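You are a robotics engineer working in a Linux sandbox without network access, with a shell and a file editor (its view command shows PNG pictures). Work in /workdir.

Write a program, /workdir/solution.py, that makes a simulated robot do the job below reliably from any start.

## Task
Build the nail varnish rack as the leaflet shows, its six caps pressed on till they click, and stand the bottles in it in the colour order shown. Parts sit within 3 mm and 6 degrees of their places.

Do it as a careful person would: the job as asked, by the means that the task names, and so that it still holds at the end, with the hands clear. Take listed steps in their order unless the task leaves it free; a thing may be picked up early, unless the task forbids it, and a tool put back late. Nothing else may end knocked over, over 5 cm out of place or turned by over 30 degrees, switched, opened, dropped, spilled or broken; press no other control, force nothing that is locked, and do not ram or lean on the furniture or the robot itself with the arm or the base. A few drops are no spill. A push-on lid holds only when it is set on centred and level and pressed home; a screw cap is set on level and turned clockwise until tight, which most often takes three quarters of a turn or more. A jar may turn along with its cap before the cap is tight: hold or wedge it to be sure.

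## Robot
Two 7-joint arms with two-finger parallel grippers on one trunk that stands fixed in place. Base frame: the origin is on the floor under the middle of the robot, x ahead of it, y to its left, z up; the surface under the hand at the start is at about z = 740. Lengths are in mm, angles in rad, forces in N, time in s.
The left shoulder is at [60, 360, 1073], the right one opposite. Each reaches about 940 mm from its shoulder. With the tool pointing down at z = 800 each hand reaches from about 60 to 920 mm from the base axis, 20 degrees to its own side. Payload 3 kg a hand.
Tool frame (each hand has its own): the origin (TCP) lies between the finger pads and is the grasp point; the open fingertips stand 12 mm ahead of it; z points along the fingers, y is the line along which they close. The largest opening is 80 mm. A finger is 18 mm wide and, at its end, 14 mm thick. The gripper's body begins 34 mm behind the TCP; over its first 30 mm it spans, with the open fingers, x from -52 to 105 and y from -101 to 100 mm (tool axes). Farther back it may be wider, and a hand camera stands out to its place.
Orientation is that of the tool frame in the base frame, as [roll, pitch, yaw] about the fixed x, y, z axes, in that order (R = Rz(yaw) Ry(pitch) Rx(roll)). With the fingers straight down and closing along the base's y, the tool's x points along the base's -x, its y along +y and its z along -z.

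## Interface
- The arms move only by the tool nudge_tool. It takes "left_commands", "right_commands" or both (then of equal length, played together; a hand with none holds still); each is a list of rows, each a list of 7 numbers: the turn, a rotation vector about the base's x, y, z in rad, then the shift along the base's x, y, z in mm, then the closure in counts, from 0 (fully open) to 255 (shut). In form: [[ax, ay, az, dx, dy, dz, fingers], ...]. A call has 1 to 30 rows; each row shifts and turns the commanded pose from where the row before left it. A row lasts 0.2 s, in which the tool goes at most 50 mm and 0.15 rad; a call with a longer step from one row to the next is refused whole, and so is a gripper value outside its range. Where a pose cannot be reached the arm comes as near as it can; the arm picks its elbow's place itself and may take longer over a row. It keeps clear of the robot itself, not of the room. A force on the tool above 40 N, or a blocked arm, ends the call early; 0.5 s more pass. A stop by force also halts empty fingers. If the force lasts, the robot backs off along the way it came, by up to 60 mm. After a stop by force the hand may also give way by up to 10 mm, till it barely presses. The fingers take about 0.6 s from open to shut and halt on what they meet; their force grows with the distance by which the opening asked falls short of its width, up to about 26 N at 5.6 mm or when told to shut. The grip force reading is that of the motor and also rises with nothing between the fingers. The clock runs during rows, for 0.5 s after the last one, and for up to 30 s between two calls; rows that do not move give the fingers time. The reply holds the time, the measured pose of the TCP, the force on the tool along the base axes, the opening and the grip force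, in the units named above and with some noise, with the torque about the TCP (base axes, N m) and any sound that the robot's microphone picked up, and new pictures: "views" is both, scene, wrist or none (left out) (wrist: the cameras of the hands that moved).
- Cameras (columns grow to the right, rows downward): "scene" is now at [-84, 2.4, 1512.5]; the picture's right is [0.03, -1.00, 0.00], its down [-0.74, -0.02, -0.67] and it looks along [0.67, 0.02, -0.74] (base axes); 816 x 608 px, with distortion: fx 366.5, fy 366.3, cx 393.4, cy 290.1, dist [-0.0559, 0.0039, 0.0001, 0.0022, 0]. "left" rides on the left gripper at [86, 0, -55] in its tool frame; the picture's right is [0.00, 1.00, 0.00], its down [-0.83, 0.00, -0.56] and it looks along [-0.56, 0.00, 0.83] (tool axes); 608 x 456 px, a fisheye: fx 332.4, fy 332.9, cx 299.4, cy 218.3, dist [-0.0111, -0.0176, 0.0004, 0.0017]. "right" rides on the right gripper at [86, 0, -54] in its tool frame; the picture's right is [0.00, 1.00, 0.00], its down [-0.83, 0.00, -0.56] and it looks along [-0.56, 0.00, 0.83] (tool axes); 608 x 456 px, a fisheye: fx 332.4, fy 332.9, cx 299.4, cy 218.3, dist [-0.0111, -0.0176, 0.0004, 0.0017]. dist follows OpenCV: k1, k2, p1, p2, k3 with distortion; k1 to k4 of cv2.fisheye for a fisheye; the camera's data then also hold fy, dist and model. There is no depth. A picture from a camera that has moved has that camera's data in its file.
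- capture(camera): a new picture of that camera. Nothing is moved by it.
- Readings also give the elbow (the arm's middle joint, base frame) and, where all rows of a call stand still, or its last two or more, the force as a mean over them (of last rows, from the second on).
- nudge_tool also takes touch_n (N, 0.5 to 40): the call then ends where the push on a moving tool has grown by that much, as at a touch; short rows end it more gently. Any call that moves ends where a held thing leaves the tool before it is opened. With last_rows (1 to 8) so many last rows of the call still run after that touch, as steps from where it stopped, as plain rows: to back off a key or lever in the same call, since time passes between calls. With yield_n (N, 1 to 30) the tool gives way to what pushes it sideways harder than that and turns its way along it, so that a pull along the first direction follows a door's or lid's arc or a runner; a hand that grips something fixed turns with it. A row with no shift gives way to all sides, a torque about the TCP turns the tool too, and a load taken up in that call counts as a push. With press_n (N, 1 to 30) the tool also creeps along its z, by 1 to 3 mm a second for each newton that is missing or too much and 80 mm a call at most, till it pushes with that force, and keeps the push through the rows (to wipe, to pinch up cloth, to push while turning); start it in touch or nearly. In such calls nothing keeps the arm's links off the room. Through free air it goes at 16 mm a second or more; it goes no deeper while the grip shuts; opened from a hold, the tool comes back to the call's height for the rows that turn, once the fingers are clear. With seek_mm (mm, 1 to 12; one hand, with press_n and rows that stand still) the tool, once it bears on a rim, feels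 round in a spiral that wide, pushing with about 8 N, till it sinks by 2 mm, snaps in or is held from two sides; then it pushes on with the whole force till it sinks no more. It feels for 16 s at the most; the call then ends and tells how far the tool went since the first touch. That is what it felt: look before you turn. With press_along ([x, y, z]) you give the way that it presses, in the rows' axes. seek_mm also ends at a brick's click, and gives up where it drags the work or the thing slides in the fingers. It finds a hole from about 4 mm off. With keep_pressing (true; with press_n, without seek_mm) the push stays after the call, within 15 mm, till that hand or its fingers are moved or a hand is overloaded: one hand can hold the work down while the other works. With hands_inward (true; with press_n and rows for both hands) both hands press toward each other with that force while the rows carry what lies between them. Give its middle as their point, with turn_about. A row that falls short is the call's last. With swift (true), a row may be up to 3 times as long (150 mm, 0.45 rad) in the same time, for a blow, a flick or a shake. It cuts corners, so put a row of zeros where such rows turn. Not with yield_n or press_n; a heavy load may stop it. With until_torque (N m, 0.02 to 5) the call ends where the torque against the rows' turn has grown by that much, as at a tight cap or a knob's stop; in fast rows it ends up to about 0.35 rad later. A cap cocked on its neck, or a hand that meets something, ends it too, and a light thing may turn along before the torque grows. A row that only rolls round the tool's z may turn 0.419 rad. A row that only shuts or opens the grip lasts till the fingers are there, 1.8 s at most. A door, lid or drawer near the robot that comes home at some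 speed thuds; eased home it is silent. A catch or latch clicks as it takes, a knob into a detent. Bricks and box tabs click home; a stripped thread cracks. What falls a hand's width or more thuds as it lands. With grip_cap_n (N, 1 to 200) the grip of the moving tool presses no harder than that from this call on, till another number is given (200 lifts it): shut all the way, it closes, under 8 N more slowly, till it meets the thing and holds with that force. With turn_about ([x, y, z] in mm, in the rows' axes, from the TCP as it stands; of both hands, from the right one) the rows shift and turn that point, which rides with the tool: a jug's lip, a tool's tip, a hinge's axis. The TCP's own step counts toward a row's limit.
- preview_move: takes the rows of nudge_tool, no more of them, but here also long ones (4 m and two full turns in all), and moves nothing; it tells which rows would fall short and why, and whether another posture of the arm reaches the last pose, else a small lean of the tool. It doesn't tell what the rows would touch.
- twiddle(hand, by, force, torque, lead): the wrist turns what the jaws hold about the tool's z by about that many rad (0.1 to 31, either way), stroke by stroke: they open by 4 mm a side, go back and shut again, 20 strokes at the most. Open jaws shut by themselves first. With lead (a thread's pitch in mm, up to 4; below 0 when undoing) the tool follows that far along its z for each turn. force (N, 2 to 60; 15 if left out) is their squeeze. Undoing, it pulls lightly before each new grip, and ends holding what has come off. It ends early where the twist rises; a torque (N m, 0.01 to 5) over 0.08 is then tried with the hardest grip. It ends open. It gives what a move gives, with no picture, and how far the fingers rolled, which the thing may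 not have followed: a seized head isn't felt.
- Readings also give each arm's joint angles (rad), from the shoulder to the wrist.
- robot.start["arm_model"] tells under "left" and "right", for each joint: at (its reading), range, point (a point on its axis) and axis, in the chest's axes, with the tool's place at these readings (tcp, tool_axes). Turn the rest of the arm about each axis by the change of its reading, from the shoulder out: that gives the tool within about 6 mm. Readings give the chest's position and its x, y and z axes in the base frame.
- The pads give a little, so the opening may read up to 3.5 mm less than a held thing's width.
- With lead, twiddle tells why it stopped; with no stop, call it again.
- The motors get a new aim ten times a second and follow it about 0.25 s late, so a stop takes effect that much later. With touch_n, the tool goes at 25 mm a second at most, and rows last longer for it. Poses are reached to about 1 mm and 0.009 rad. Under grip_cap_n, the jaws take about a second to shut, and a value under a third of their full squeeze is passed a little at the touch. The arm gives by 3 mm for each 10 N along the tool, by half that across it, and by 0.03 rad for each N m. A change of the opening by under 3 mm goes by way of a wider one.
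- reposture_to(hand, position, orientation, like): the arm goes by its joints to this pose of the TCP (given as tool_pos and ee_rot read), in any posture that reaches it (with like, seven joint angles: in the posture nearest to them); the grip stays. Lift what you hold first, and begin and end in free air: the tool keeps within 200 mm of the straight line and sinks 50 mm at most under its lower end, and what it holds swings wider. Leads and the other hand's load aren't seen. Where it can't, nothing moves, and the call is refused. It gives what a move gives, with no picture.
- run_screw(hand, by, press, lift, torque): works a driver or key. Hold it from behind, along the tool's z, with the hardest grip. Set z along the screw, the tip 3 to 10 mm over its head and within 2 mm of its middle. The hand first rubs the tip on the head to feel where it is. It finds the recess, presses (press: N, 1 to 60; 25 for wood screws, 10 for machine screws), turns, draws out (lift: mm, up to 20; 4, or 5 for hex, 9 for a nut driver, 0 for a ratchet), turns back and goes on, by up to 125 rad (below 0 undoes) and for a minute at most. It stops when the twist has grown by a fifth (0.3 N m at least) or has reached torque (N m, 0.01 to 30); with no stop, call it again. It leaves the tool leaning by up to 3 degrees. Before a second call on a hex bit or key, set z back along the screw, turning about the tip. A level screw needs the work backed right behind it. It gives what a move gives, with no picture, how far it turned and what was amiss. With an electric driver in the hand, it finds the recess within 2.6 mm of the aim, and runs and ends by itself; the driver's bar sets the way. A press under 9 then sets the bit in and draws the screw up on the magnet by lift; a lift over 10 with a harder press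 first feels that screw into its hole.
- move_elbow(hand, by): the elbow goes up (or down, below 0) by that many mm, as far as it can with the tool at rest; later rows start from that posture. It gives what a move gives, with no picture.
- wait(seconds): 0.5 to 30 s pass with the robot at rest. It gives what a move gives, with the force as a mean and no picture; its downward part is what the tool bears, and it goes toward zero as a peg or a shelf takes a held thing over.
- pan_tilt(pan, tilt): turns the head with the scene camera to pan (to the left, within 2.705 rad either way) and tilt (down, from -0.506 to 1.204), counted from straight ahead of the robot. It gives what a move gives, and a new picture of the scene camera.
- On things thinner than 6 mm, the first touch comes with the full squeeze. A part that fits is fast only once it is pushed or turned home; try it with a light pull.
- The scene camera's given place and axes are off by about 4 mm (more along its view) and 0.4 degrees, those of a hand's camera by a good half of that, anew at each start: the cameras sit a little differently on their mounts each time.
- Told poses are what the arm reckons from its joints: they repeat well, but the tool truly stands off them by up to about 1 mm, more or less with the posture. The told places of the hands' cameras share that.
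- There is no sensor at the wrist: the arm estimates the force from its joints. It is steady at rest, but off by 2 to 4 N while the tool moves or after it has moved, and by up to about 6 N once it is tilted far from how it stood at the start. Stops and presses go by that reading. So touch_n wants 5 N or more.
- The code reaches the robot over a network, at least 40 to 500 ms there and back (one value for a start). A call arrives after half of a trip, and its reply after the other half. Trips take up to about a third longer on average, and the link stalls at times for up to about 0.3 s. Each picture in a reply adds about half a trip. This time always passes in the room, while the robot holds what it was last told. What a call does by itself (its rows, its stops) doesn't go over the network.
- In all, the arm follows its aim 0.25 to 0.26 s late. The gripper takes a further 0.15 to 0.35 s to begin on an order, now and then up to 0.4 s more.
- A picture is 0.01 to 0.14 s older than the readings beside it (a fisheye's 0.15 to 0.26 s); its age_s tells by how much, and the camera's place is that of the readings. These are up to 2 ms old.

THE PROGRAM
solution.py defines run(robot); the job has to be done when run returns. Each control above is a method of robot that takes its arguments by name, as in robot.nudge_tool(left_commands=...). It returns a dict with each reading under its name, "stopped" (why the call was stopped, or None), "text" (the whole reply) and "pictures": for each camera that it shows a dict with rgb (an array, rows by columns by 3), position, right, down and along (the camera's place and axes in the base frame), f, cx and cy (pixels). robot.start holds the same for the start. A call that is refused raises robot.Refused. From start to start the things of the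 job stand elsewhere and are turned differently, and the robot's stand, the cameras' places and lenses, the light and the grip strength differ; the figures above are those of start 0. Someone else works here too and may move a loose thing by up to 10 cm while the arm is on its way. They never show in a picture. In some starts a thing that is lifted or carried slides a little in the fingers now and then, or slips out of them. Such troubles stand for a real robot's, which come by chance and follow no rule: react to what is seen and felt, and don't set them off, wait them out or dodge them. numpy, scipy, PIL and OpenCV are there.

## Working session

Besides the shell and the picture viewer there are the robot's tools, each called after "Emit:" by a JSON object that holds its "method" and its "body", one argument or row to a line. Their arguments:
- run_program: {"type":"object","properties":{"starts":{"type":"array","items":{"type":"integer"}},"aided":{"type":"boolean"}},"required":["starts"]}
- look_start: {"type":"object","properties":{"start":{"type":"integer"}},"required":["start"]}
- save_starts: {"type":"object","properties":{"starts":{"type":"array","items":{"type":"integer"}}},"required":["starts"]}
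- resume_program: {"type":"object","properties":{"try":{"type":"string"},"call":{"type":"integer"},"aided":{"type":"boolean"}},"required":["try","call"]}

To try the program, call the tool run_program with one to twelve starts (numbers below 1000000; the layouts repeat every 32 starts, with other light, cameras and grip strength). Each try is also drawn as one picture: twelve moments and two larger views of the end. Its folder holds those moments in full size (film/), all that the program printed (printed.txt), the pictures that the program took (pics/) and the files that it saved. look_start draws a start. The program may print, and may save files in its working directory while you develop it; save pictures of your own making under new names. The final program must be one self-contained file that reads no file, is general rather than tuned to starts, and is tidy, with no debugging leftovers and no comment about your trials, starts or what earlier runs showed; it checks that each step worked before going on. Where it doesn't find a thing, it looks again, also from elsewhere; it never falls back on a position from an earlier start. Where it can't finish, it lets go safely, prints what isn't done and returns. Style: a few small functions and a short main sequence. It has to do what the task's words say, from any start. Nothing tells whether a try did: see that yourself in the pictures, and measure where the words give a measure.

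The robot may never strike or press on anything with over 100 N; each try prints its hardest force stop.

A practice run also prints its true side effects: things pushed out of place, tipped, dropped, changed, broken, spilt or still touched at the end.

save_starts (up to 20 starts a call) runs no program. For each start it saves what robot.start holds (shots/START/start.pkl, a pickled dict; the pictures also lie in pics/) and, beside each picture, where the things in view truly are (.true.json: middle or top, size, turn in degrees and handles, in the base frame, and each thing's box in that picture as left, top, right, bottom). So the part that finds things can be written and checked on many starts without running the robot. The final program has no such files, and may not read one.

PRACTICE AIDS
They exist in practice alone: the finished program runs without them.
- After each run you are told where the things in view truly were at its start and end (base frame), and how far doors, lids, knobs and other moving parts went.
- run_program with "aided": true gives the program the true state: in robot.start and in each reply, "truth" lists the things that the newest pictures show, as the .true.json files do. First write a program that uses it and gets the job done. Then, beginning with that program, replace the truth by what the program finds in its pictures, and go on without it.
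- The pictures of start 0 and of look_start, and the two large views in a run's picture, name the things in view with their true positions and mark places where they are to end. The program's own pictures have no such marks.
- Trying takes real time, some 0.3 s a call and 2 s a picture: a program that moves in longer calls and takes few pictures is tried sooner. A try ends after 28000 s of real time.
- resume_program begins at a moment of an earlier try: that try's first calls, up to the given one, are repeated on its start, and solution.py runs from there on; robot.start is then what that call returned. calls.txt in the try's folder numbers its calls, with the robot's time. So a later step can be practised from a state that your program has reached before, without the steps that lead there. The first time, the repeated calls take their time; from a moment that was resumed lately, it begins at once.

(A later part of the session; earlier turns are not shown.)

```bash
cd /workdir && cp -r src old/src_v6 && cat src/s6_act.py
```

```text
# ---------------------------------------------------------------- moving

class Arm:
    def __init__(self, robot, hand):
        self.robot, self.hand, self.reply = robot, hand, robot.start
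        self.mount, self.closure, self.heard_pop = None, 0, False
        self.held, self.hold, self.width = None, None, 0  # a thing, its pose in the tool frame and its width

    @property
    def pose(self):
        pose = shift(*self.reply[f"{self.hand}_tool_pos"])
        pose[:3, :3] = Rotation.from_euler("xyz", self.reply[f"{self.hand}_ee_rot"]).as_matrix()
        return pose

    @property
    def gap(self):
        return self.reply[f"{self.hand}_finger_gap"]

    def heed(self, reply, feeling=False):
        """Takes in the reply to a move; tells whether the move ran to its end."""
        self.reply = reply
        self.heard_pop |= "pop" in reply["text"]
        if self.held:
            self.held.pose = self.pose @ self.hold
            if self.gap < 0.6 * self.width:
                thing, self.held = self.held, None
                raise Trouble(f"the {thing} slipped out of the fingers")
        if reply["stopped"] and not feeling:
            raise Trouble(f"the {self.hand} arm was {reply['stopped']}")
        return not reply["stopped"]

    def send(self, steps, **touch):
        """Plays steps (turn and shift); tells whether they all ran."""
        rows = [[*map(float, step), self.closure] for step in steps]
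        return all(self.heed(self.robot.nudge_tool(**{f"{self.hand}_commands": rows[first:first + 30]}, **touch), bool(touch))
                   for first in range(0, len(rows), 30))

    def move(self, *poses, step=35, **touch):
        """Goes straight through poses, slowly on the way down. The arm sets its aim in whole millimetres."""
        steps, here = [], self.pose
        for goal in poses:
            way = (goal - here)[:3, 3]
            for pose in sweep(self.hand, here, shift(*way.round() - way) @ goal, min(step, 25) if way[2] < 0 else step):
                steps.append(np.r_[rotation_between(here, pose), (pose - here)[:3, 3]])
                here = pose
            steps += [np.zeros(6)] * int(norm(way) > 12)
        return self.send(steps, **touch)

    def swing(self, goal):
        """Travels by the joints, in short legs. That keeps the elbow on top; in rows it would wander toward the wall."""
        way = sweep(self.hand, self.pose, goal, 20)
        for leg in np.array_split(way, (len(way) + 8) // 9):
            pose, joints = leg[-1], posture(self.hand, leg)[1][-1]
            joints[::2] *= -np.sign(SHOULDERS[self.hand][1])
            try:
                self.heed(self.robot.reposture_to(hand=self.hand, position=pose[:3, 3].tolist(), like=joints.tolist(),
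                                                  orientation=Rotation.from_matrix(pose[:3, :3]).as_euler("xyz").tolist()))
            except self.robot.Refused:
                self.move(pose)

    def go(self, goal):
        for tolerance in ((0.6, 0.5), (1.5, 2)):
            if (apart(self.pose, goal) > tolerance).any():
                self.move(goal)
        if apart(self.pose, goal).max() > 5:
            raise Trouble(f"the {self.hand} arm fell short")

    def feel(self, pose, force=7):
        """Creeps down to a pose till something is touched; tells how far above it the tool stopped."""
        self.move(pose, step=3, touch_n=force)
        return self.pose[2, 3] - pose[2, 3]

    def open(self, gap):
        self.held, self.closure = None, round(255 * max(0, 1 - gap / 80))
        if abs(self.gap - gap) > 1.5:
            self.send([np.zeros(6)])

    def rise(self, height, step=8):
        self.move(shift(z=height) @ self.pose, step=step)

    def let_go(self, play=PLAY):
        self.open(self.gap + play)
        self.rise(60, 15)

    def lower(self, target, deeper):
        """Lowers the held thing straight onto its target; tells how far above it the thing stopped."""
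        way = (target - self.held.pose)[:3, 3]
        if abs(way[:2]).max() > 0.55:
            self.move(shift(*way[:2]) @ self.pose)
        self.feel(shift(z=way[2] - deeper) @ self.pose, 6)
        return self.held.pose[2, 3] - target[2, 3]

    def enter(self, above, *way):
        """Takes the held part from above a joint along some poses into it; tells whether it got there."""
        self.go(above @ inv(self.hold))
        if len(way) > 1 and self.lower(way[0], 0) > 2.2:
            return False
        for pose in way[1:-1]:
            self.move(pose @ inv(self.hold), step=3)
        return self.lower(way[-1], 1.5) < 4.5

    def click(self):
        """Presses the held cap down till it is heard to snap."""
        for _ in range(10):
            if "snap" in self.reply["text"]:
                return
            if self.reply[f"{self.hand}_contact_force"][2] > 24:
                break
            self.send([(0, 0, 0, 0, 0, -2)])
        raise Trouble("the cap didn't click")

    def look(self):
        picture = self.robot.capture(camera=self.hand)["pictures"][self.hand]
        hand = Thing("hand", pose=self.pose, shape=hand_shape(round(self.gap)))
        return View(picture, self.pose @ (MOUNT if self.mount is None else self.mount), hand)


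# ---------------------------------------------------------------- the job

ENTRIES = {  # The ways into the joints. A side goes corner first, and a shelf keeps off the edge of the next step.
    "side": [shift(69 + x, 0, z) @ turn(y=tilt * DEG) @ shift(-69) for x, z, tilt in ((-4, 22, 5), (-4, 4, 5), (1.3, 4, 5), (1.3, 4, 0))],
    "shelf": [shift(-3, 0, 37), shift(-3, 0, 25), shift(0.5, 0, 25)], "cap": [shift(z=24)], "bottle": [shift(z=24)]}
NEARBY = [np.sqrt(i % 12) * np.array([1.15 * np.cos(2.4 * i - 1.7), 0.8 * np.sin(2.4 * i - 1.7)]) for i in range(18)]  # a spiral
TOURS = (((-250, 380, 15, 0), (-250, 130, 15, 0), (28, 130, 0, 0), (28, 380, 0, 0)),  # ahead of the mat's middle, aside, tilt, yaw
         ((-230, 260, 30, 0), (-110, 20, 10, 0), (90, 60, -10, -90), (120, 270, -5, -90), (60, 330, 0, 90), (-120, 330, 0, 90)))
ATTITUDES = np.array([turn(z=yaw * DEG) @ DOWN @ turn(y=tilt * DEG) for yaw in range(0, 360, 30) for tilt in range(-45, 46, 3)])
SLIDES = [shift(x, 0, z) for x, z in ((7, 0), (-7, 0), (0, 7), (0, 14))] + [turn(y=tilt * DEG) for tilt in (-30, -15, 15, 30)]


class Builder:
    def __init__(self, robot):
        self.robot, self.table = robot, Table()
        self.arms = {hand: Arm(robot, hand) for hand in HANDS}
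        self.doubtful = []  # caps that may have sprung up

    # ---- getting about

    def fly(self, arm, goal):
        load = carry(inv(arm.pose), arm.held.points) if arm.held else np.zeros((0, 3))
        top, *bends = route(self.table.terrain([arm.held]), arm.hand, arm.pose, goal, arm.gap, load)
        if apart(arm.pose, top)[0] > 1:
            arm.move(top)
        for pose in bends:
            arm.swing(pose)
        if apart(arm.pose, goal).max() > 2:
            arm.go(goal)

    def park(self, but=None):
        for hand, arm in self.arms.items():
            if arm is not but and apart(arm.pose, PARKS[hand])[0] > 20:
                self.fly(arm, PARKS[hand])

    def travel(self, arm, goal):
        self.park(but=arm)
        self.fly(arm, goal)

    def hover(self, point, gap):
        """Brings the fingertips of a hand to a point, in whichever attitude is easiest; gives its arm."""
        tools, terrain = shift(*point) @ ATTITUDES @ shift(z=-12), self.table.terrain()
        hand, costs = min(((hand, terrain.cost(hand, tools, gap)) for hand in HANDS), key=lambda pair: pair[1].min())
        if np.isinf(costs).all():
            raise Trouble("a place is out of reach")
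        arm = self.arms[hand]
        arm.open(min(gap, arm.gap))
        self.travel(arm, tools[np.argmin(costs)])
        arm.open(gap)
        return arm

    # ---- looking

    def tour(self, arm, lookouts):
        """Pictures of the table from those of the lookouts that the hand reaches."""
        side, views = np.sign(SHOULDERS[arm.hand][1]), []
        middle = self.table.mat.pose[:2, 3] if self.table.mat else AHEAD
        for x, y, tilt, yaw in lookouts:
            pose = shift(*middle) @ shift(x, side * y, TABLE_Z + 250) @ turn(y=tilt * DEG) @ turn(z=side * yaw * DEG) @ DOWN
            if np.isfinite(posture(arm.hand, pose[None])[2]):
                self.travel(arm, pose)
                arm.open(80)
                views.append(arm.look())
        if arm.mount is None:
            arm.mount = camera_mount(views)
            for view in views:
                view.pose = view.hand.pose @ arm.mount
        return views

    def survey(self, thorough=False):
        """Looks the table over, from further places too if asked to or where something is missing."""
        views = []
        if not self.table.mat:
            self.park()
            self.table.mat = find_mat([View(self.robot.capture(camera="scene")["pictures"]["scene"])])
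        for lookouts in TOURS:
            if not views or thorough or self.table.missing():
                views += [view for arm in self.arms.values() for view in self.tour(arm, lookouts)]
                self.table.update(views)

    def examine(self, arm, thing):
        """Finds a thing's exact pose from close by."""
        table = self.table
        thing.views = [arm.look(), *thing.views[:2]]
        share = refit_resting([thing], thing.views, table.known, table.mat, slack(table.mat, thing))
        if thing.kind == "cap":
            refit_resting([thing], thing.views[:1], table.known, table.mat, (2, 2, 0.3, 12, 12, 12), thing.pose @ CAP_TUMBLES)
        elif share < SURE and not thing.colour:
            refit_resting([thing], thing.views, table.known, table.mat, LEANING)
        if refit([thing], thing.views[:1], table.known, (2, 2, 0.1, 0.05, 0.05, 2)) < 0.38:
            table.loose.remove(thing)
            raise Trouble(f"the {thing} isn't where it was")

    def inspect(self, thing):
        self.examine(self.hover(thing.middle + 60 * UP, 80), thing)

    def check_hold(self, arm, view):
        """Finds how the held thing sits in the fingers."""
        thing = arm.held
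        guesses = {"cap": thing.pose @ CAP_TUMBLES, "shelf": [thing.pose @ shift(y=y) for y in range(-96, 97, 12)]}.get(thing.kind, [])
        share = refit([thing], [view], self.table.known, (2, 0.2, 2, 0.5, 4, 0.5), arm.pose, [*arm.pose @ SLIDES @ arm.hold, *guesses])
        if share < 0.35:
            raise Trouble(f"the {thing} has shifted in the fingers")
        arm.hold = inv(arm.pose) @ thing.pose

    def check_seat(self, arm, thing, seat):
        """Makes sure that a part sits in its place, and counts it to the rack. A cap has told so by its click."""
        table, views, pitch = self.table, [arm.look()], 2 * np.pi / SYMMETRY[thing.kind]
        seat = seat @ turn(z=pitch * round(heading(inv(table.base.pose @ seat) @ thing.pose) / pitch))
        thing.pose = table.base.pose @ seat
        refit([thing, *table.rack], views, table.known, (2, 2, 0.3, 0.02, 0.02, 1))
        if thing.kind != "cap" and (refit([thing], views, table.known, (1, 1, 1, 1, 1, 1)) < (0.3 if thing.colour else 0.5)
                                    or (apart(thing.pose, table.base.pose @ seat) > (3, 6)).any()):
            raise Trouble(f"the {thing} doesn't sit right")
        thing.seat, thing.pose = seat, table.base.pose @ seat
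        table.loose.remove(thing)
        table.rack.append(thing)

    # ---- handling

    @contextlib.contextmanager
    def trying(self, tool):
        """Shuns a tool pose from now on if there is trouble in the block."""
        self.table.shunned.append(tool)
        yield
        self.table.shunned.pop()

    def pick(self, arm, thing, transfer):
        """Takes hold of a thing; tells whether the grasp still suited it after a closer look."""
        planned = thing.pose @ transfer.grasp
        height = max(55, 15 - self.table.terrain().hand_room(arm.hand, planned[None], 80)[2, 0])
        with self.trying(planned):
            self.travel(arm, shift(z=height) @ planned)
            arm.open(80)
            self.examine(arm, thing)
            tool = thing.pose @ transfer.grasp
            if apart(planned, tool)[1] > 6 or not self.table.terrain([thing]).admits(arm.hand, tool, transfer.gap, 1):
                return False
            arm.open(transfer.gap)
            arm.go(shift(z=height) @ tool)
            if arm.feel(tool) > 3:
                raise Trouble(f"the fingers met something on the way to the {thing}")
            arm.open(0)
            if not -3.5 < arm.gap - transfer.width < 2.5:
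                raise Trouble(f"the fingers missed the {thing}")
        miss = inv(arm.pose) @ tool
        arm.hold = shift(miss[0, 3], 0, miss[2, 3]) @ turn(y=miss[0, 2]) @ inv(transfer.grasp)
        arm.held, arm.width, thing.views = thing, transfer.width, []
        arm.rise(15)
        return True

    def aim(self, arm, target, offset, on_rack):
        """Brings the held thing to an offset from its target, going by pictures of both; gives the target as it was seen."""
        table, thing, seat = self.table, arm.held, inv(self.table.base.pose) @ target
        for _ in range(4):
            view = arm.look()
            self.check_hold(arm, view)
            if on_rack:
                if refit(table.rack, [view], table.known, (2, 2, 0.3, 0.02, 0.02, 1), shift(*target[:3, 3])) < 0.33:
                    raise Trouble("the rack isn't where it was")
                target = table.base.pose @ seat
            if not table.terrain([thing]).admits(arm.hand, target @ inv(arm.hold), arm.gap, 3):
                raise Trouble(f"the {thing} can't be set down as it is held")
            if apart(thing.pose, target @ offset).max() < 4:
                break
            arm.go(target @ offset @ inv(arm.hold))
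        return target

    def insert(self, arm, target, seat):
        """Sets the held part into its joint. Where it lands on the rim, it is tried nearby."""
        base, thing = self.table.base, arm.held
        spin = inv(base.pose @ seat) @ target
        entry = inv(spin) @ ENTRIES[thing.kind] @ spin
        self.travel(arm, target @ entry[0] @ inv(arm.hold))
        for aside in NEARBY:
            target = shift(*arm.pose[:2, :2] @ aside) @ self.aim(arm, base.pose @ seat @ spin, entry[0], True)
            if arm.enter(*target @ entry, target):
                return arm.click() if thing.kind == "cap" else None
        raise Trouble(f"the {thing} won't go in")

    def set_down(self, arm, target):
        self.travel(arm, shift(z=20) @ target @ inv(arm.hold))
        self.aim(arm, target, inv(target) @ shift(z=20) @ target, False)
        arm.go(shift(z=20) @ target @ inv(arm.hold))
        arm.lower(target, 0.5)

    def transfer(self, thing, transfer, seat=None):
        """One pick and place, onto the table or, if it ends the thing's way there, into a seat on the rack."""
        arm, seating = self.arms[transfer.hand], seat is not None and transfer.final
        if not self.pick(arm, thing, transfer):
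            return
        if transfer.target is None:
            self.check_hold(arm, arm.look())
            self.put_down(arm)
        else:
            with self.trying(transfer.target @ transfer.grasp):
                if seating:
                    self.insert(arm, transfer.target, seat)
                else:
                    self.set_down(arm, transfer.target)
        arm.let_go(transfer.gap - transfer.width + 1)
        if seating:
            self.check_seat(arm, thing, seat)
        else:
            thing.pose = settled(self.table.mat, thing)
            self.examine(arm, thing)

    def press_caps(self):
        """Pressing one cap on can make another spring up with a pop. Then each is pressed again, with the fingertips."""
        for _ in range(30):
            for arm in self.arms.values():
                if arm.heard_pop:
                    arm.heard_pop, self.doubtful = False, [part for part in self.table.rack if part.kind == "cap"]
            if not self.doubtful:
                return
            arm = self.hover(self.doubtful[0].middle + 17 * UP, 0)
            arm.move(shift(z=-24) @ arm.pose, step=1.5, touch_n=14)
            arm.rise(20)
            self.doubtful.pop(0)
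        raise Trouble("the caps don't stay on")

    def push(self, arm, path):
        """Pushes the base along a path."""
        base = self.table.base
        self.travel(arm, shift(z=40) @ path[0])
        arm.open(80)
        if arm.feel(path[0]) > 3 or not arm.move(*path[1:], step=4, touch_n=30):
            raise Trouble("the base is stuck")
        base.pose = settled(self.table.mat, base.at(shift(*(path[-1] - path[1])[:2, 3]) @ base.pose))
        arm.move(path[-2], step=5)
        arm.let_go()

    def put_down(self, arm):
        """Lowers the held thing onto a free spot, as level as the hand can hold it there; failing that, where it is."""
        table, thing = self.table, arm.held
        turned = [thing.at(attitude @ arm.hold) for attitude in ATTITUDES]
        lifts = np.array([shift(*-held.middle[:2], 10 - held.points[:, 2].min()) for held in turned])
        leans = np.array([min(norm((rest - held.pose)[2, :3]) for rest in RESTS[thing.kind]) for held in turned])
        tools = np.reshape([spot @ lifts @ ATTITUDES for spot in table.spots(thing, 5)], (-1, 4, 4))
        costs = table.terrain([thing]).cost(arm.hand, tools, arm.gap + PLAY) + np.resize(20 * leans, len(tools))
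        arm.rise(15)
        if np.isfinite(costs).any():
            self.travel(arm, shift(z=20) @ tools[np.argmin(costs)])
        arm.feel(shift(z=TABLE_Z - 10 - thing.points[:, 2].min()) @ arm.pose, 6)

    def free_hands(self):
        for arm in self.arms.values():
            if arm.held:
                self.put_down(arm)
            if arm.pose[2, 3] < TABLE_Z + 220:
                arm.let_go()

    # ---- deciding

    def site_base(self):
        """Pushes the bare base to where it stands firm and within easy reach, clearing its way first."""
        table = self.table
        for _ in range(12):
            push = len(table.rack) == 1 and not table.litter() and table.best_push()
            if not push:
                return
            hand, path, lane = push
            in_the_way = [thing for thing in table.loose if thing.kind != "side" and (
                lane.holds(thing.points).any() or Terrain(world_hulls([thing])).hand_room(hand, path, 80)[1].min() < 0)]
            if not in_the_way:
                self.push(self.arms[hand], path)
                self.survey()
            elif way := first_of(table.way_aside(thing, [lane]) for thing in in_the_way):
                self.transfer(*way)
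            else:
                return

    def make_room(self):
        table = self.table
        for _ in range(12):
            ways = (table.way_aside(thing) or table.way_to_unblock(thing, table.places_aside(thing)) for thing in table.hemmed_in())
            if way := first_of(ways):
                self.transfer(*way)
            elif table.traps_litter():
                table.loose.append(table.rack.pop())
            else:
                return

    def fit_part(self, part):
        """Brings a part into its place, with as many changes of grip and neighbours moved as that takes."""
        table = self.table
        remedies = [self.inspect, table.overlook_neighbours]
        for _ in range(12):
            things, goals = [thing for thing in table.loose if str(thing) == str(part)], [table.base.pose @ part.pose]
            if not things:
                raise Trouble(f"no {part} is in sight")
            if way := table.way(things, goals):
                self.transfer(*way, part.pose)
            elif way := table.way_to_unblock(things[0], goals):
                self.transfer(*way)
            elif remedies:
                remedies.pop(0)(things[0])
            else:
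                break
            if part not in table.to_do():
                return
        raise Trouble(f"there is no way to fit the {part}")

    def build(self, thorough):
        """Looks the table over and does what is left to do; tells whether nothing was."""
        self.free_hands()
        self.survey(thorough)
        self.site_base()
        self.make_room()
        parts = self.table.to_do()
        for part in parts:
            if part.kind == "bottle":
                self.press_caps()
            self.fit_part(part)
        self.press_caps()
        return not parts


def run(robot):
    builder, setbacks = Builder(robot), collections.Counter()  # by the number of parts that are left to fit
    while (count := setbacks[len(builder.table.to_do())]) < 6 and sum(setbacks.values()) < 25:
        try:
            if builder.build(thorough=count > 1):
                break
        except (Trouble, robot.Refused) as trouble:
            print(f"Trouble: {trouble}.")
        setbacks[len(builder.table.to_do())] += 1
    for step in (builder.free_hands, builder.park):
        with contextlib.suppress(Trouble, robot.Refused):
            step()
    left = builder.doubtful + builder.table.to_do()
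    print("Not fitted: " + ", ".join(map(str, left)) if left else "The rack is built and filled.")
```

```bash
cd /workdir && cat src/s4_plan.py src/s5_table.py
```

```text
# ---------------------------------------------------------------- planning

SHOULDERS = {"left": np.array([60.0, 360, 1073]), "right": np.array([60.0, -360, 1073])}
UPPER_ARM, FOREARM = 326.6, 392.8
PARKS = {hand: shift(380, SHOULDERS[hand][1], 1080) @ DOWN for hand in HANDS}
PLAY = 12  # by how much the jaws open wider than what they take
HANDLING = 3.0  # the cost of one pick and place


def corner(a, b, opposite):
    return np.arccos(np.minimum((a ** 2 + b ** 2 - opposite ** 2) / (2 * a * b), 1))


def posture(hand, poses):
    """For tool poses, with the elbow up: the middles of the balls that cover the wrist and forearm, rough joint
    angles (counted as on the right arm), and the strain on the arm, which is infinite where it can't reach."""
    shoulder, x, z = SHOULDERS[hand], poses[:, :3, 0], poses[:, :3, 2]
    flange = poses[:, :3, 3] - 207 * z
    forearm, square = unit((flange - shoulder) * (1, 1, 0)), 1
    for _ in range(3):
        axis = unit(np.cross(z, forearm))
        link = np.cross(axis, z)
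        wrist = flange - 88 * link
        stretch, out = norm(wrist - shoulder, axis=1), unit((wrist - shoulder) * (1, 1, 0))
        drop = np.arcsin((shoulder - wrist)[:, 2] / stretch)
        slope = (drop + corner(stretch, FOREARM, UPPER_ARM))[:, None]
        forearm = out * np.cos(slope - 0.15) - UP * np.sin(slope - 0.15)
        square = np.minimum(square, (axis * np.cross(out, UP)).sum(1))
    to_elbow = UP * np.sin(slope) - out * np.cos(slope)
    balls = np.stack([flange + 55 * z, flange, wrist - 70 * axis, wrist, wrist + 70 * axis,
                      wrist + 100 * to_elbow, wrist + 200 * to_elbow], 1)
    to_other_hand = norm(balls[..., :2] - PARKS[hand][:2, 3] * (1, -1), axis=-1).min(1)
    easy = -np.sign(shoulder[1]) * np.pi / 4
    roll = wrap(np.arctan2((x * axis).sum(1), -(x * link).sum(1)), easy)
    lean, twist = drop - corner(stretch, UPPER_ARM, FOREARM) + 1.315, -np.sign(axis[:, 2]) * np.arccos(square.clip(-1, 1))
    joints = np.c_[np.arctan2(out[:, 1], out[:, 0]), lean, 0 * lean, slope[:, 0] - lean + 1.782, twist,
                   np.arccos((z * forearm).sum(1).clip(-1, 1)) - 0.362, -roll]
    strains = np.array([ramp(stretch, 685, 718), ramp(stretch, 712, 718), ramp(stretch, 320, 300), ramp(square, 0.7, 0.3),
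                        ramp(abs(roll - easy), 2.3, 2.65), ramp(to_other_hand, 330, 210)])
    return balls, joints, np.where(strains.max(0) < 1, 1.5 * strains.sum(0) + 0.03 * roll ** 2, np.inf)


@functools.cache
def hand_points(gap):
    """Points on the surface of the hand, of its camera and of what stands out at its back."""
    extras = Shape([(79, 0, 20, 23, -90, -44), (83, 0, 24, 23, -90, -56), (-42, 0, 10, 100, -56, -42)], step=50)
    points = []
    for low, high in hand_shape(gap).boxes + extras.boxes:
        box = np.array(list(itertools.product(*(np.linspace(a, b, int((b - a) / 8) + 2) for a, b in zip(low, high)))))
        points.append(box[((box == low) & (1, 1, 0) | (box == high)).any(1)])
    return np.float32(np.vstack(points))


BALL = np.float32([turn(z=2.4 * i)[:3, :3] @ turn(y=1.5 * (i / 60) ** 0.5)[:3, 2] * -58 for i in range(60)])


def world_hulls(things):
    return [carry(thing.pose, hull) for thing in things for hull in thing.shape.hulls]


def room_hulls(mat, leaflet, rail_poses):
    """The mat, the walls, the shirts, the table's edge, the leaflet and the low rails that the sides stand in."""
    walls = Shape([(670, 0, 300, 1500, 0, 900), (0, -945, 900, 300, 0, 900), (0, 950, 500, 300, 0, 60),
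                   (-510, 0, 100, 900, 0, 8)], step=500)
    rails = Shape([(0, 0, 48, 10, 0, 8)], step=50)
    board = [carry(leaflet.pose, np.array([[0, y, z] for y in (-212, 212) for z in (up, up + 4)])) for up in range(0, 300, 4)]
    return (world_hulls([mat, Thing("walls", pose=mat.pose, shape=walls), *(Thing("rails", "", pose, rails) for pose in rail_poses)])
            + [np.r_[strip, strip + (200, 0, 0)] for strip in board])


class Terrain:
    """Height maps of what the hand has to keep off, widened by a small, a middling and a large margin."""

    ORIGIN = np.array([0, -1000])

    def __init__(self, hulls):
        self.maps = np.zeros((3, 1200, 2000), np.int16)
        for hull in sorted(hulls, key=lambda hull: hull[:, 2].max()):
            outline = cv2.convexHull(np.int32((hull[:, :2] - self.ORIGIN).round())[:, ::-1].copy())
            top = round(hull[:, 2].max() - TABLE_Z)
            for heights, margin in zip(self.maps, (2, 5, 10)):
                cv2.fillConvexPoly(heights, outline, top)
                cv2.polylines(heights, [outline], True, top, 2 * margin if top > MAT_TOP + 1 else 2)

    def headroom(self, points):
        """How high each set of points is above each map."""
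        cells = np.clip(np.int32(points[..., :2] - self.ORIGIN + 0.5), 0, np.array(self.maps.shape[1:]) - 1)
        cells = cells[..., 0] * self.maps.shape[2] + cells[..., 1]
        return np.array([(points[..., 2] - heights.take(cells)).min(-1) for heights in self.maps]) - TABLE_Z

    def hand_room(self, hand, poses, gap, load=np.zeros((0, 3))):
        poses = np.float32(poses)
        points = np.float32(np.r_[hand_points(round(gap)), load]) @ poses[:, :3, :3].transpose(0, 2, 1) + poses[:, None, :3, 3]
        arm = (posture(hand, poses)[0][:, :, None] + BALL).reshape(len(poses), -1, 3)
        return np.minimum(self.headroom(points), self.headroom(arm)[2])

    def admits(self, hand, pose, gap, leeway):
        nearer = shift(*leeway * unit(SHOULDERS[hand] - pose[:3, 3])) @ pose
        return np.isfinite(posture(hand, nearer[None])[2][0]) and self.hand_room(hand, pose[None], gap)[0, 0] > -leeway

    def cost(self, hand, poses, gap):
        """How awkward tool poses are, and how poor the camera's view from low down; infinite where the arm can't
        reach or would touch something."""
        cost = posture(hand, poses)[2] + (np.arccos(np.minimum(-poses[:, 2, 2], 1)) / 0.55) ** 2 + ramp(poses[:, 2, 0], -0.1, -0.6)
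        reached = np.isfinite(cost)
        if reached.any():
            room = self.hand_room(hand, poses[reached], gap)
            cost[reached] += np.select(room < 0.7, (np.inf, 3, 0.8))
        return cost

    def free_spots(self, mat, radius, count):
        """Level places with room around them, best those that both hands reach with ease."""
        room = cv2.distanceTransform(np.uint8(self.maps[0] <= MAT_TOP + 1), cv2.DIST_L2, 3)
        spots = np.array(list(itertools.product(range(int(mat.pose[0, 3]) - 330, 720, 10), range(-400, 401, 10), [0])))
        around = spots[:, None] + (radius + 12) * np.array([[1, 1, 0], [1, -1, 0], [-1, 1, 0], [-1, -1, 0]])
        room = room[tuple((spots[:, :2] - self.ORIGIN).T)] - radius
        score = np.minimum(room, 100) - 0.2 * norm(spots - (480, 0, 0), axis=1)
        score[(room < 12) | (np.ptp(ground([mat], around), axis=1) > 0) & (radius < 100)] = -np.inf
        for _ in range(count):
            spot = spots[np.argmax(score)]
            if np.isfinite(score.max()):
                yield shift(*spot[:2], ground([mat], spot))
            score[norm(spots - spot, axis=1) < 130] = -np.inf


def grasps(points, width, tilts, aheads=(0,), turns=(np.eye(4),), play=PLAY, cost=0.0):
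    """Tool poses in a thing's frame, each with the width between the jaws, their opening and a cost."""
    return [(shift(*point) @ turned @ DOWN @ turn(y=tilt * DEG) @ shift(z=-ahead), width, width + play,
             cost + 0.03 * norm(np.subtract(point, points[0])) + 0.04 * (ahead - aheads[0]) ** 2)
            for point, turned, ahead in itertools.product(points, turns, aheads) for tilt in {*tilts, *np.negative(tilts)}]


ACROSS, ENDWISE = (turn(z=np.pi / 2), turn(z=-np.pi / 2)), (turn(x=np.pi / 2), turn(x=-np.pi / 2))
GRASPS = {
    "side": grasps([(33, 0, 76)], 10, (0, 10, 20, 30), (4,), (np.eye(4), turn(z=np.pi)))
    + grasps([(46, 0, 68), (46, 0, 64)], 46, (45, 50, 70, 90, 110, 120), (10, 13, 16, 18), ACROSS, play=6, cost=4)
    + grasps([(-14, 0, 27)], 54, (0, 20), (10, 13), ENDWISE, play=8, cost=5),
    "shelf": grasps([(0, y, 6.5) for y in (0, -24, 24, -48, 48)], 44, (0, 10, 20, 30), (8, 10, 12), ACROSS[:1])
    + grasps([(0, 24, 8.5), (0, -24, 8.5)], 16, (0,), (9.5,), play=18, cost=2.5),
    "cap": grasps([(0, 0, 7)], 16, (0, 10, 20, 30, 40, 50, 60, 75, 90, 105, 120, 135, 150, 165, 180), (8, 10, 12, 13.5))
    + grasps([(0, 0, 7)], 14, (0,), (7, 11, 14), ENDWISE, cost=1),
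    "bottle": grasps([(0, 0, 57)], 18, (0, 10, 20, 30, 45, 55, 70, 90), (0, 8)) + grasps([(0, 0, 67)], 17.5, (40, 50), (7, 10), cost=3.5)
    + grasps([(0, 0, 17)], 30, (45, 60, 75, 90, 105, 120, 130), (2, 7), cost=0.2)
    + grasps([(0, 0, 17)], 30, (60, 75, 105, 120), (11.5,), play=5, cost=6) + grasps([(0, 0, 38)], 76, (0,), (2, 9), ENDWISE, play=4, cost=8),
}
SYMMETRY = {"side": 1, "shelf": 2, "cap": 24, "bottle": 24}


def grasp_costs(terrain, kind, pose):
    """For each hand and grasp, the least cost of holding a thing in a pose, and the tool's pose for that."""
    holds, _, gaps, extras = (np.array(part) for part in zip(*GRASPS[kind]))
    tools = np.array([pose @ turn(z=2 * np.pi * i / SYMMETRY[kind]) @ holds for i in range(SYMMETRY[kind])])
    costs = np.full((len(HANDS), *tools.shape[:2]), np.inf)
    for cost, hand in zip(costs, HANDS):
        for gap in set(gaps):
            usable = (tools[..., 2, 2] < -0.6) & (abs(tools[..., 2, 1]) < 0.22) & (gaps == gap)
            cost[usable] = terrain.cost(hand, tools[usable], gap) + 20 * tools[usable][:, 2, 1] ** 2
    return costs.min(1) + extras / 2, tools[costs.argmin(1), np.arange(len(holds))]


@dataclass
class Transfer:
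    hand: str
    width: float
    gap: float
    grasp: np.ndarray  # the tool in the thing's frame
    target: np.ndarray  # the thing's pose afterwards; None for any free spot
    final: bool
    cost: float


def dislike(tools, shunned):
    """What tool poses cost more for being like shunned ones."""
    return sum(3 * np.exp(-norm((tools - tool)[..., :3, :] / (0.5, 0.5, 0.5, 30), axis=(-2, -1)) ** 2) for tool in shunned)


def plan(terrain, mat, thing, goals, relays, shunned):
    """The first pick and place of the easiest way to one of the goals, with changes of grip at relays."""
    poses = [levelled(thing), *goals, *relays]
    if np.isinf(grasp_costs(terrain, thing.kind, poses[0])[0]).all():
        return None
    costs, tools = (np.array(part) for part in zip(*(grasp_costs(terrain, thing.kind, pose) for pose in poses)))
    costs += dislike(tools, shunned)
    rests = [0] + [np.argmin(norm(poses - settled(mat, thing.at(pose)), axis=(1, 2))) for pose in poses[1:]]
    pairs = costs[rests, None] + costs + HANDLING
    steps, remaining = pairs.min((2, 3)), np.r_[np.inf, np.zeros(len(goals)), np.full(len(relays), np.inf)]
    for _ in range(4):
        remaining[1:] = np.minimum(remaining, (steps + remaining).min(1))[1:]
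    stop = np.argmin(steps[0] + remaining)
    if np.isinf(steps[0, stop] + remaining[stop]):
        return None
    hand, index = np.unravel_index(np.argmin(pairs[0, stop]), costs.shape[1:])
    grasp = inv(thing.pose) @ tools[0, hand, index]
    return Transfer(HANDS[hand], *GRASPS[thing.kind][index][1:3], grasp, tools[stop, hand, index] @ inv(grasp),
                    stop <= len(goals), steps[0, stop] + remaining[stop])


def snatch(terrain, cap, shunned):
    """For a cap that is hard to get at: the best of many more grasps, with the jaws askew to it if need be."""
    holds = np.array([DOWN @ turn(y=tilt * DEG) @ turn(x=lean * DEG) @ shift(x, 0, -ahead) for tilt, lean, x, ahead
                      in itertools.product(range(-52, 41, 4), (0, -7, 7), (0, -4, 4), (9, 12, 14.5))])
    extras = 0.08 * (norm(holds[:, :3, 3], axis=1) - 9) ** 2 + 30 * holds[:, 2, 1] ** 2
    transfers = []
    for hand, yaw in itertools.product(HANDS, range(0, 360, 10)):
        tools = shift(*cap.middle) @ turn(z=yaw * DEG) @ holds
        askew = np.arcsin(np.minimum(abs(tools[:, :3, 1] @ cap.pose[:3, 2]), 1))
        costs = terrain.cost(hand, tools, 28) + extras + 6 * np.sin(2 * askew) ** 2 + dislike(tools, shunned)
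        best = np.argmin(costs)
        width = np.interp(askew[best] / DEG, (20, 45, 80), (16, 17.5, 14))
        transfers.append(Transfer(hand, width, 28, inv(cap.pose) @ tools[best], None, False, costs[best]))
    return min((transfer for transfer in transfers if np.isfinite(transfer.cost)), key=lambda transfer: transfer.cost, default=None)


def relay_poses(kind, spots, upright=False):
    """Poses in which a thing can be put down. A cap that is let go leaning a little falls into place."""
    rests = RESTS[kind][:1 if upright else None]
    rests = rests + [resting(kind, 0, tilt * DEG) for tilt in (18, 105) if kind == "cap" and not upright]
    turns = [1 if SYMMETRY[kind] > 2 and abs(rest[2, 2]) > 0.99 else 8 for rest in rests]
    return [spot @ turn(z=2 * np.pi * i / count) @ rest for spot in spots for rest, count in zip(rests, turns) for i in range(count)]


def site_cost(mat, base):
    """How ill the base stands for building on it: rocking on the mat's edge, or far from the shoulders."""
    seats = carry(base.pose, np.array([part.pose[:3, 3] for part in LEAFLET]))
    inside, outside = ((abs(carry(inv(mat.pose), points)) - mat.shape.high)[:, :2].max(1)
                       for points in (0.7 * seats + 0.3 * base.middle, base.points))
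    reach = np.min([norm((seats - shoulder)[:, :2], axis=1) for shoulder in SHOULDERS.values()], axis=0).max()
    return 25 * ramp(max(-inside.max(), outside.min()), 15, -15) + 0.3 * max(reach - 800, 0)


def push_paths(mat, base, direction, distance):
    """The tool's paths for pushing the base along one of its axes with open fingers: along x at the plate's
    trailing edge, along y at the wall of the leading slot."""
    wall, lift = (79, 17) if direction[1] else (-80, 2)
    frame = shift(*base.middle[:2]) @ turn(z=heading(base.pose) + np.arctan2(direction[1], direction[0]))
    for aside, spin, tilt in itertools.product((0, 20, -20), (0, 180), (0, 15, -15, 30, -30)):
        tool = turn(z=spin * DEG) @ DOWN @ turn(y=tilt * DEG)
        tips = carry(tool, np.array(list(itertools.product((-9, 9), (-54, 54), (-2, 12.2)))))
        spots = [frame @ shift(wall - 12 - tips[:, 0].max() + ahead, aside) for ahead in range(0, distance + 11, 10)]
        yield np.array([shift(z=ground([mat], carry(spot, tips[:, None] + 15 * RING)).max() + lift - tips[:, 2].min()) @ spot @ tool
                        for spot in spots])


def sweep(hand, start, goal, step):
    """Tool poses on the straight way from start to goal, rolling the way that the wrist can."""
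    ends = []
    for pose, roll in zip((start, goal), -posture(hand, np.array([start, goal]))[1][:, 6]):
        lean = unit(np.cross(pose[:3, 2], UP)) * np.arccos(min(-pose[2, 2], 1))
        x, y, _ = pose[:3, 3] - SHOULDERS[hand]
        ends.append(np.r_[pose[:3, 3], lean, wrap(heading(turn(*-lean) @ pose @ DOWN), np.arctan2(y, x) + roll)])
    way = ends[1] - ends[0]
    count = int(max(norm(way[:3]) / step, (3 * norm(way[3:6]) + abs(way[6])) / 0.14)) + 1
    return [shift(*at[:3]) @ turn(*at[3:6]) @ turn(z=at[6]) @ DOWN for at in np.linspace(*ends, count + 1)[1:]]


def raised(pose, z):
    return shift(z=max(0, z - pose[2, 3])) @ pose


def route(terrain, hand, start, goal, gap, load):
    """The bends of the lowest clear way from above the start to above the goal."""
    routes = []
    for detour in (0, 80, 160):
        bends = [shift(*detour * unit((np.array([450, 0, 0]) - pose[:3, 3]) * (1, 1, 0))) @ pose for pose in (start, goal) if detour]
        bends = [start, *bends, goal]
        poses = np.array([start] + [pose for a, b in zip(bends, bends[1:]) for pose in sweep(hand, a, b, 12)])
        z = (poses[:, 2, 3] - terrain.hand_room(hand, poses, gap, load)[2]).max() + 25
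        routes.append((max(z, min(start[2, 3], goal[2, 3])) + detour, [raised(pose, min(z, 1100)) for pose in bends]))
    return min(routes, key=lambda pair: pair[0])[1]
# ---------------------------------------------------------------- what is known about the table

class Trouble(Exception):
    """A step didn't work."""


def first_of(results):
    return next(filter(None, results), None)


class Table:
    def __init__(self):
        self.mat = self.leaflet = None
        self.base = Thing("base", pose=shift(*AHEAD, TABLE_Z), seat=np.eye(4))
        self.rack, self.loose, self.rails, self.room = [self.base], [], [], []
        self.shunned = []  # tool poses at which something went wrong

    @property
    def known(self):
        return [self.mat, self.leaflet, *self.rack, *self.loose]

    def to_do(self):
        return [part for part in LEAFLET if all(apart(part.pose, thing.seat)[0] > 1 for thing in self.rack)]

    def missing(self):
        wanted, found = (collections.Counter((thing.kind, thing.colour) for thing in things) for things in (self.to_do(), self.loose))
        return wanted - found

    def built(self, parts=LEAFLET):
        return [part.at(self.base.pose @ part.pose) for part in parts]

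    def terrain(self, without=(), extra=()):
        """The rack's shelves count as a little higher, so that the fingertips are still clear when a cap is pressed."""
        higher = [thing.at(shift(z=1.5) @ thing.pose) for thing in self.rack if thing.kind == "shelf"]
        return Terrain(self.room + world_hulls(thing for thing in (*self.rack, *higher, *self.loose, *extra) if thing not in without))

    def update(self, views):
        """Keeps what the pictures show to be still where it was, and searches them for the rest."""
        if not self.leaflet:
            self.mat = find_mat(views) or self.mat
            if not self.mat:
                raise Trouble("the mat isn't in sight")
            self.leaflet = find_leaflet(views, self.mat)
        area = self.mat.pose[:2, 3] + np.array([(-400, -660), (370, 660)])
        if not Search(views, [self.mat, self.leaflet], [self.mat], *area).find_rack(self.rack) and self.gone(self.base, views):
            raise Trouble("the rack's base isn't in sight")
        hints = [*self.loose, *self.rack, *self.built(self.to_do()[:1])]  # the next part may have slid into its place
        self.rack = self.intact(views)
        self.loose = [thing for thing in self.loose if locate([thing], views, self.known, self.mat) > SURE]
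        for floors in ([self.mat], [self.mat, *(thing for thing in self.rack if not thing.colour)]):
            if self.missing():
                self.gather(Search(views, self.known, floors, *area), hints)
        if len(self.rails) < len(SLOTS) and len(self.rack) == 1:
            self.rails = [thing.pose for thing in self.loose if thing.kind == "side" and thing.pose[2, 2] > 0.9]
            self.room = room_hulls(self.mat, self.leaflet, self.rails)

    def gone(self, part, views):
        others = [other for other in self.known if other is not part]
        views = best_views(views, [part], others) if part.colour else views
        return views and fit([part], views, others, (1, 1, 1, 1, 1, 1))[1] < (0.25 if part.colour else 0.38)

    def intact(self, views):
        """What is left of the rack in the pictures. Shelves don't count without both sides; caps hold all of them."""
        capped = any(part.kind == "cap" for part in self.rack)
        rack = [part for part in self.rack if part is self.base or capped and not part.colour or not self.gone(part, views)]
        frame = [part for part in rack if part.kind in ("base", "side")]
        return rack if len(frame) > len(SLOTS) else frame

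    def gather(self, search, hints):
        for (kind, colour), count in sorted(self.missing().items(), key=lambda item: -SHAPES[item[0][0]].radius):
            poses = [thing.pose for thing in hints if (thing.kind, thing.colour) == (kind, colour)]
            self.loose += itertools.islice(search.find(kind, colour, poses), count)

    def spots(self, thing, count, keep_free=()):
        radius = {"shelf": 100, "side": 70, "bottle": 40, "cap": 15}[thing.kind]
        return list(self.terrain([thing], [*self.built(), *keep_free]).free_spots(self.mat, radius, count))

    def way(self, things, goals, without=()):
        """Of some things, the one that gets to a goal most easily and its next transfer; or None."""
        ways = []
        for spots, good_enough in ((0, 0), (3, 2 * HANDLING), (9, 5 * HANDLING)):
            if not any(transfer.cost < good_enough for _, transfer in ways):
                for thing in things:
                    relays = relay_poses(thing.kind, self.spots(thing, spots), thing.pose[2, 2] > 0.8)
                    transfer = plan(self.terrain([thing, *without]), self.mat, thing, goals, relays, self.shunned)
                    ways += [(thing, transfer)] if transfer else []
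        for thing in things:
            if not ways and thing.kind == "cap":
                terrain = self.terrain([thing, *without])
                transfer = grasp_costs(terrain, "cap", levelled(thing))[0].min() > 1.5 and snatch(terrain, thing, self.shunned)
                ways += [(thing, transfer)] if transfer else []
        return min(ways, key=lambda way: way[1].cost, default=None)

    def places_aside(self, thing, keep_free=()):
        return relay_poses(thing.kind, self.spots(thing, 4, [thing.at(thing.pose), *keep_free]), True)

    def way_aside(self, thing, keep_free=()):
        return self.way([thing], self.places_aside(thing, keep_free))

    def way_to_unblock(self, thing, goals, depth=2):
        """The transfer that takes a neighbour away which keeps a thing from its goals, or else the neighbour's own
        hindrance; or None."""
        crowded = np.vstack([thing.points, goals[0][:3, 3]]) if goals else thing.points
        near = sorted((other for other in self.loose if other is not thing), key=lambda other: norm(crowded - other.middle, axis=1).min())[:6]
        if not depth or not self.way([thing], goals, near):
            return None
        for other in near[::-1]:
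            if self.way([thing], goals, set(near) - {other}):
                near.remove(other)
        return first_of(map(self.way_aside, near)) or first_of(self.way_to_unblock(other, self.places_aside(other), depth - 1) for other in near)

    def overlook_neighbours(self, thing):
        """Forgets the caps and lying bottles beside a thing, which the fingers can push away."""
        self.loose = [other for other in self.loose if other is thing or not other.colour
                      or norm(other.middle - thing.middle) > 70 or other.middle[2] > TABLE_Z + 30]

    def litter(self):
        """The loose things on the rack."""
        space = Thing("space", pose=self.base.pose, shape=Shape([(0, 0, 75, 105, 0, 200)], step=500))
        return [thing for thing in self.loose if space.holds(thing.points).any()]

    def traps_litter(self):
        """Tells whether parts that can be lifted off again keep the hands from something on the rack."""
        parts = list(itertools.takewhile(lambda part: part.kind not in ("cap", "base"), self.rack[::-1]))
        return parts and any(self.way([thing], self.places_aside(thing), parts) for thing in self.litter())

    def hemmed_in(self):
        """The things that lie on the rack, and those that the hands would hardly get at beside it when their turn comes."""
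        yield from self.litter()
        for thing in self.loose:
            last = max(index for index, part in enumerate(LEAFLET) if str(part) == str(thing))
            nearer = shift(*8 * unit((thing.middle - self.base.middle)[:2]), 8)
            now, then = (grasp_costs(self.terrain(self.loose, parts), thing.kind, levelled(thing))[0].min()
                         for parts in ([], [part.at(nearer @ part.pose) for part in self.built(LEAFLET[:last])]))
            if then > 2.5 + (0 if thing.kind == "cap" else now) and thing.kind != "side":
                yield thing

    def best_push(self):
        """Where the bare base stands ill: the hand and the tool's path that push it to a better site, and the lane
        that has to be free for that. Else None."""
        best, least = None, site_cost(self.mat, self.base) - HANDLING
        movable = [thing for thing in self.loose if thing.kind != "side"]
        fixed = self.terrain([self.base, *movable])
        for direction in np.array([(1, 0), (-1, 0), (0, 1), (0, -1)]):
            for distance in range(20, 300, 20):
                base = self.base.at(settled(self.mat, self.base.at(self.base.pose @ shift(*direction * distance))))
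                if fixed.headroom(base.points * (1, 1, 0) + (TABLE_Z + MAT_TOP + 1) * UP)[1] < 0:
                    break
                cost = site_cost(self.mat, base) + distance / 50
                if cost < least:
                    lane = Thing("lane", pose=base.pose @ shift(*-direction * distance / 2),
                                 shape=Shape([(0, 0, *120 + abs(direction) * distance / 2, -10, 120)], step=500))
                    cost += HANDLING * sum(lane.holds(thing.points).any() for thing in movable)
                    for hand, path in itertools.product(HANDS, push_paths(self.mat, self.base, direction, distance)):
                        total = cost + fixed.cost(hand, path, 80).max() if cost < least else np.inf
                        if total < least - 0.05:
                            best, least = (hand, path, lane), total
        return best
```

```bash
cd /workdir && cat dev/s.sh; bash dev/s.sh 020_start215 300 520 | cut -c1-220 | head -150
```

```text
# s.sh RUN a b
echo "== $1"; awk -v a=$2 -v b=$3 '$1>=a && $1<=b' runs/$1/log.txt | grep -v "update rack" | sed -E 's/ +/ /g; s/gold //; s/share //; s/-0\.0/0/g; s/ 0\.0/ 0/g' | cut -c1-${W:-170}
== 020_start215
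305 fit examine cap 1 0.54 [-2.3 0.5 1.1] [0.0 0 0] at [777.2 221.2 746.0] T0 
305 fit examine cap 1 0.67 [0 0 0] [0.6 -0.2 0] at [777.2 221.3 746.0] T1 
305 fit examine cap 1 0.67 [0.0 0 0] [0.0 0 0] at [777.2 221.3 746.0] T1 
313 > heard: thud stopped (left hand): the held thing left the tool; the commanded pose is now the measured one
313 PRINT Trouble: the cap slipped out of the fingers.
313 build 
342 update 8 views
342 fit find_rack base 8 0.52 [2.5 -0.4 -1.3] [0.2 0.1 -0.3] at [689.5 -76.1 745.7] T1 ERR [0.6 -1.1 -0.3] T0 yaw +0.1
342 transfer cap left SEAT cost 3.6 w16 [779.4 256.7 763.7] tilt -10 yaw -15 -> [688.3 12.2 839.5] tilt -9 yaw -180
348 fit examine cap 1 0.50 [2.3 0.2 -0.3] [0 0 0] at [780.0 257.4 746.5] T0 ERR [0.0 -0.6 0.5] T0
348 fit examine cap 1 0.76 [0.0 0 0] [0 0.6 0] at [780.0 257.4 746.5] T1 ERR [0.1 -0.6 0.5] T0
348 fit examine cap 1 0.76 [0.0 0 0] [0.0 0 0] at [780.0 257.4 746.5] T1 ERR [0.1 -0.6 0.5] T0
360 fit check_hold cap 1 0.74 [0.6 0 -1.3] [-0.1 0.3 0] at [690.2 12.0 847.4] T0 ERR [0.2 -0.9 1.4] T1
360 fit aim base 8 0.68 [-0.8 0.2 0.6] [0 0 0.3] at [688.6 -76.0 746.6] T1 ERR [-0.3 -0.9 0.6] T0 yaw +0.5
363 > touch
363 lower short 2.5 off [0.4 -0.4] F [-2.3 2.1 2.4] gap 14.8
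366 > heard: snap
369 fit check_seat cap 9 0.60 [-0.2 0.3 0.2] [0.0 0 0.1] at [688.4 12.7 823.4] T1 ERR [-0.6 -0.3 0.4] T0
369 transfer cap left SEAT cost 6.3 w16 [717.8 79.0 762.4] tilt 10 yaw -90 -> [688.6 -163.3 840.9] tilt 9 yaw 1
374 fit examine cap 1 0.54 [0 -0.7 0.8] [0.0 0 0] at [717.8 76.6 746.3] T0 
374 fit examine cap 1 0.78 [0.0 0.1 0.1] [0.5 0.6 0] at [717.7 76.8 746.5] T1 
374 fit examine cap 1 0.78 [0.0 0 0] [0 0 0] at [717.7 76.8 746.5] T1 
384 fit check_hold cap 1 0.76 [0.6 0 0.6] [0.1 0.9 0] at [689.7 -163.1 847.8] T1 
384 fit aim base 9 0.62 [-1.3 0 0] [0.0 0 -0.2] at [687.2 -75.7 746.7] T1 ERR [-1.7 -0.6 0.7] T0 yaw +0.4
386 > touch
386 lower short 1.1 off [0.2 0] F [-1.1 0.7 -0.9] gap 14.8
390 > heard: snap
393 fit check_seat cap 10 0.67 [0.0 -0.2 0] [0.0 0 0] at [688.7 -163.6 824.1] T1 
393 transfer cap left relay cost 16.9 w16 [510.1 385.1 757.0] tilt 29 yaw -93 -> [608.0 262.9 762.0] tilt -45 yaw -90
400 fit examine cap 1 0.54 [2.1 0.1 -0.3] [0 0 0.1] at [511.9 380.2 755.0] T179 
400 fit examine cap 1 0.73 [0.1 -0.2 -0.1] [-0.8 -0.4 0] at [512.0 380.1 754.9] T180 
400 fit examine cap 1 0.73 [0.0 0 0] [0 0 0] at [512.0 380.0 754.8] T180 
412 fit check_hold cap 1 0.60 [1.0 0 -0.5] [0 -1.2 0] at [608.2 263.7 777.0] T106 
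414 lower short 1.1 off [0.5 -0.6] F [1.5 -0.5 0.3] gap 15.1
417 fit examine cap 1 0.77 [-3.8 -2.4 0] [0 0 1.0] at [604.8 260.0 754.0] T90 
417 fit examine cap 1 0.79 [0.0 0 0.1] [-1.2 0 0] at [604.8 260.0 754.2] T91 
417 fit examine cap 1 0.79 [0.0 0 0] [0 0 0] at [604.8 260.0 754.3] T91 
417 transfer cap left relay cost 10.0 w16 [604.7 272.2 762.7] tilt 31 yaw -89 -> [484.7 30.0 756.6] tilt -42 yaw -0
423 fit examine cap 1 0.59 [0.3 0 0.6] [0.0 0 -0.7] at [605.0 260.0 754.9] T91 
423 fit examine cap 1 0.56 [0.3 -1.3 -0.6] [-0.5 4.4 1.1] at [605.4 258.7 754.3] T92 
423 fit examine cap 1 0.56 [0 -0.1 -0.1] [0 0 0] at [605.4 258.6 754.2] T92 
435 fit check_hold cap 1 0.68 [0.2 -0.1 -1.7] [0 3.0 -0.2] at [480.6 29.8 763.6] T15 
437 > touch
437 lower short 0.6 off [0.6 0] F [-0.3 1.0 2.1] gap 14.8
440 fit examine cap 1 0.74 [0.5 0.6 0.1] [0.0 0 0] at [479.2 30.6 740.1] T0 
440 fit examine cap 1 0.74 [0 0 0.1] [0.3 -0.3 0] at [479.2 30.7 740.2] T0 
440 fit examine cap 1 0.74 [0 0 0] [0.0 0 0] at [479.2 30.7 740.2] T0 
440 transfer cap right SEAT cost 3.1 w16 [479.1 30.6 755.2] tilt 0 yaw 45 -> [733.8 12.9 866.0] tilt -1 yaw 15
448 fit examine cap 1 0.60 [-0.4 0.4 1.3] [0 0 0.1] at [478.8 31.0 741.5] T0 
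448 fit examine cap 1 0.75 [-0.2 0.1 0.2] [-1.7 1.0 0] at [478.4 30.9 741.7] T2 
448 fit examine cap 1 0.76 [0 0 0] [0.0 0 0] at [478.4 30.9 741.7] T2 
458 fit check_hold cap 1 0.73 [-0.7 0 0.7] [-0.1 -1.2 0] at [735.1 13.2 874.6] T1 
458 fit aim base 10 0.59 [1.7 0.9 0.4] [0.0 0 -0.5] at [689.1 -74.9 747.2] T1 ERR [0.2 0.1 1.2] T0 yaw -0.1
461 > touch
461 lower short 9.4 off [0.9 0.6] F [-0.1 -1.4 -0.8] gap 14.8
462 fit check_hold cap 1 0.68 [0 0 0] [0.1 0.2 0] at [737.0 13.9 860.9] T1 
462 fit aim base 10 0.58 [-0.1 0 -0.1] [0.0 0 0] at [689.0 -74.9 747.1] T1 ERR [0.1 0.1 1.1] T0 yaw -0.1
465 fit check_hold cap 1 0.73 [0.1 0 -0.1] [-0.1 0 0] at [736.0 13.8 875.4] T1 
465 fit aim base 10 0.60 [-0.2 -0.2 -0.2] [0.0 0 -0.1] at [688.8 -75.1 746.8] T1 ERR [-0.1 -0.1 0.8] T0 yaw -0.1
468 > touch
468 lower short 2.3 off [0.6 -0.4] F [-0.5 -0.8 0.4] gap 14.8
472 > heard: snap
475 fit check_seat cap 11 0.65 [0.4 -0.3 0.4] [0 0 -0.1] at [736.4 12.8 851.5] T1 
475 hover [920.0 -4.9 806.5]
475 PRINT Trouble: a place is out of reach.
475 build 
506 update 8 views
506 fit find_rack base 11 0.52 [1.1 -1.1 -1.3] [0.1 -0.2 0.2] at [690.3 -76.4 746.0] T0 ERR [1.3 -1.4 0] T0 yaw 0
506 hover [920.6 -4.6 806.5]
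506 PRINT Trouble: a place is out of reach.
506 build 
```

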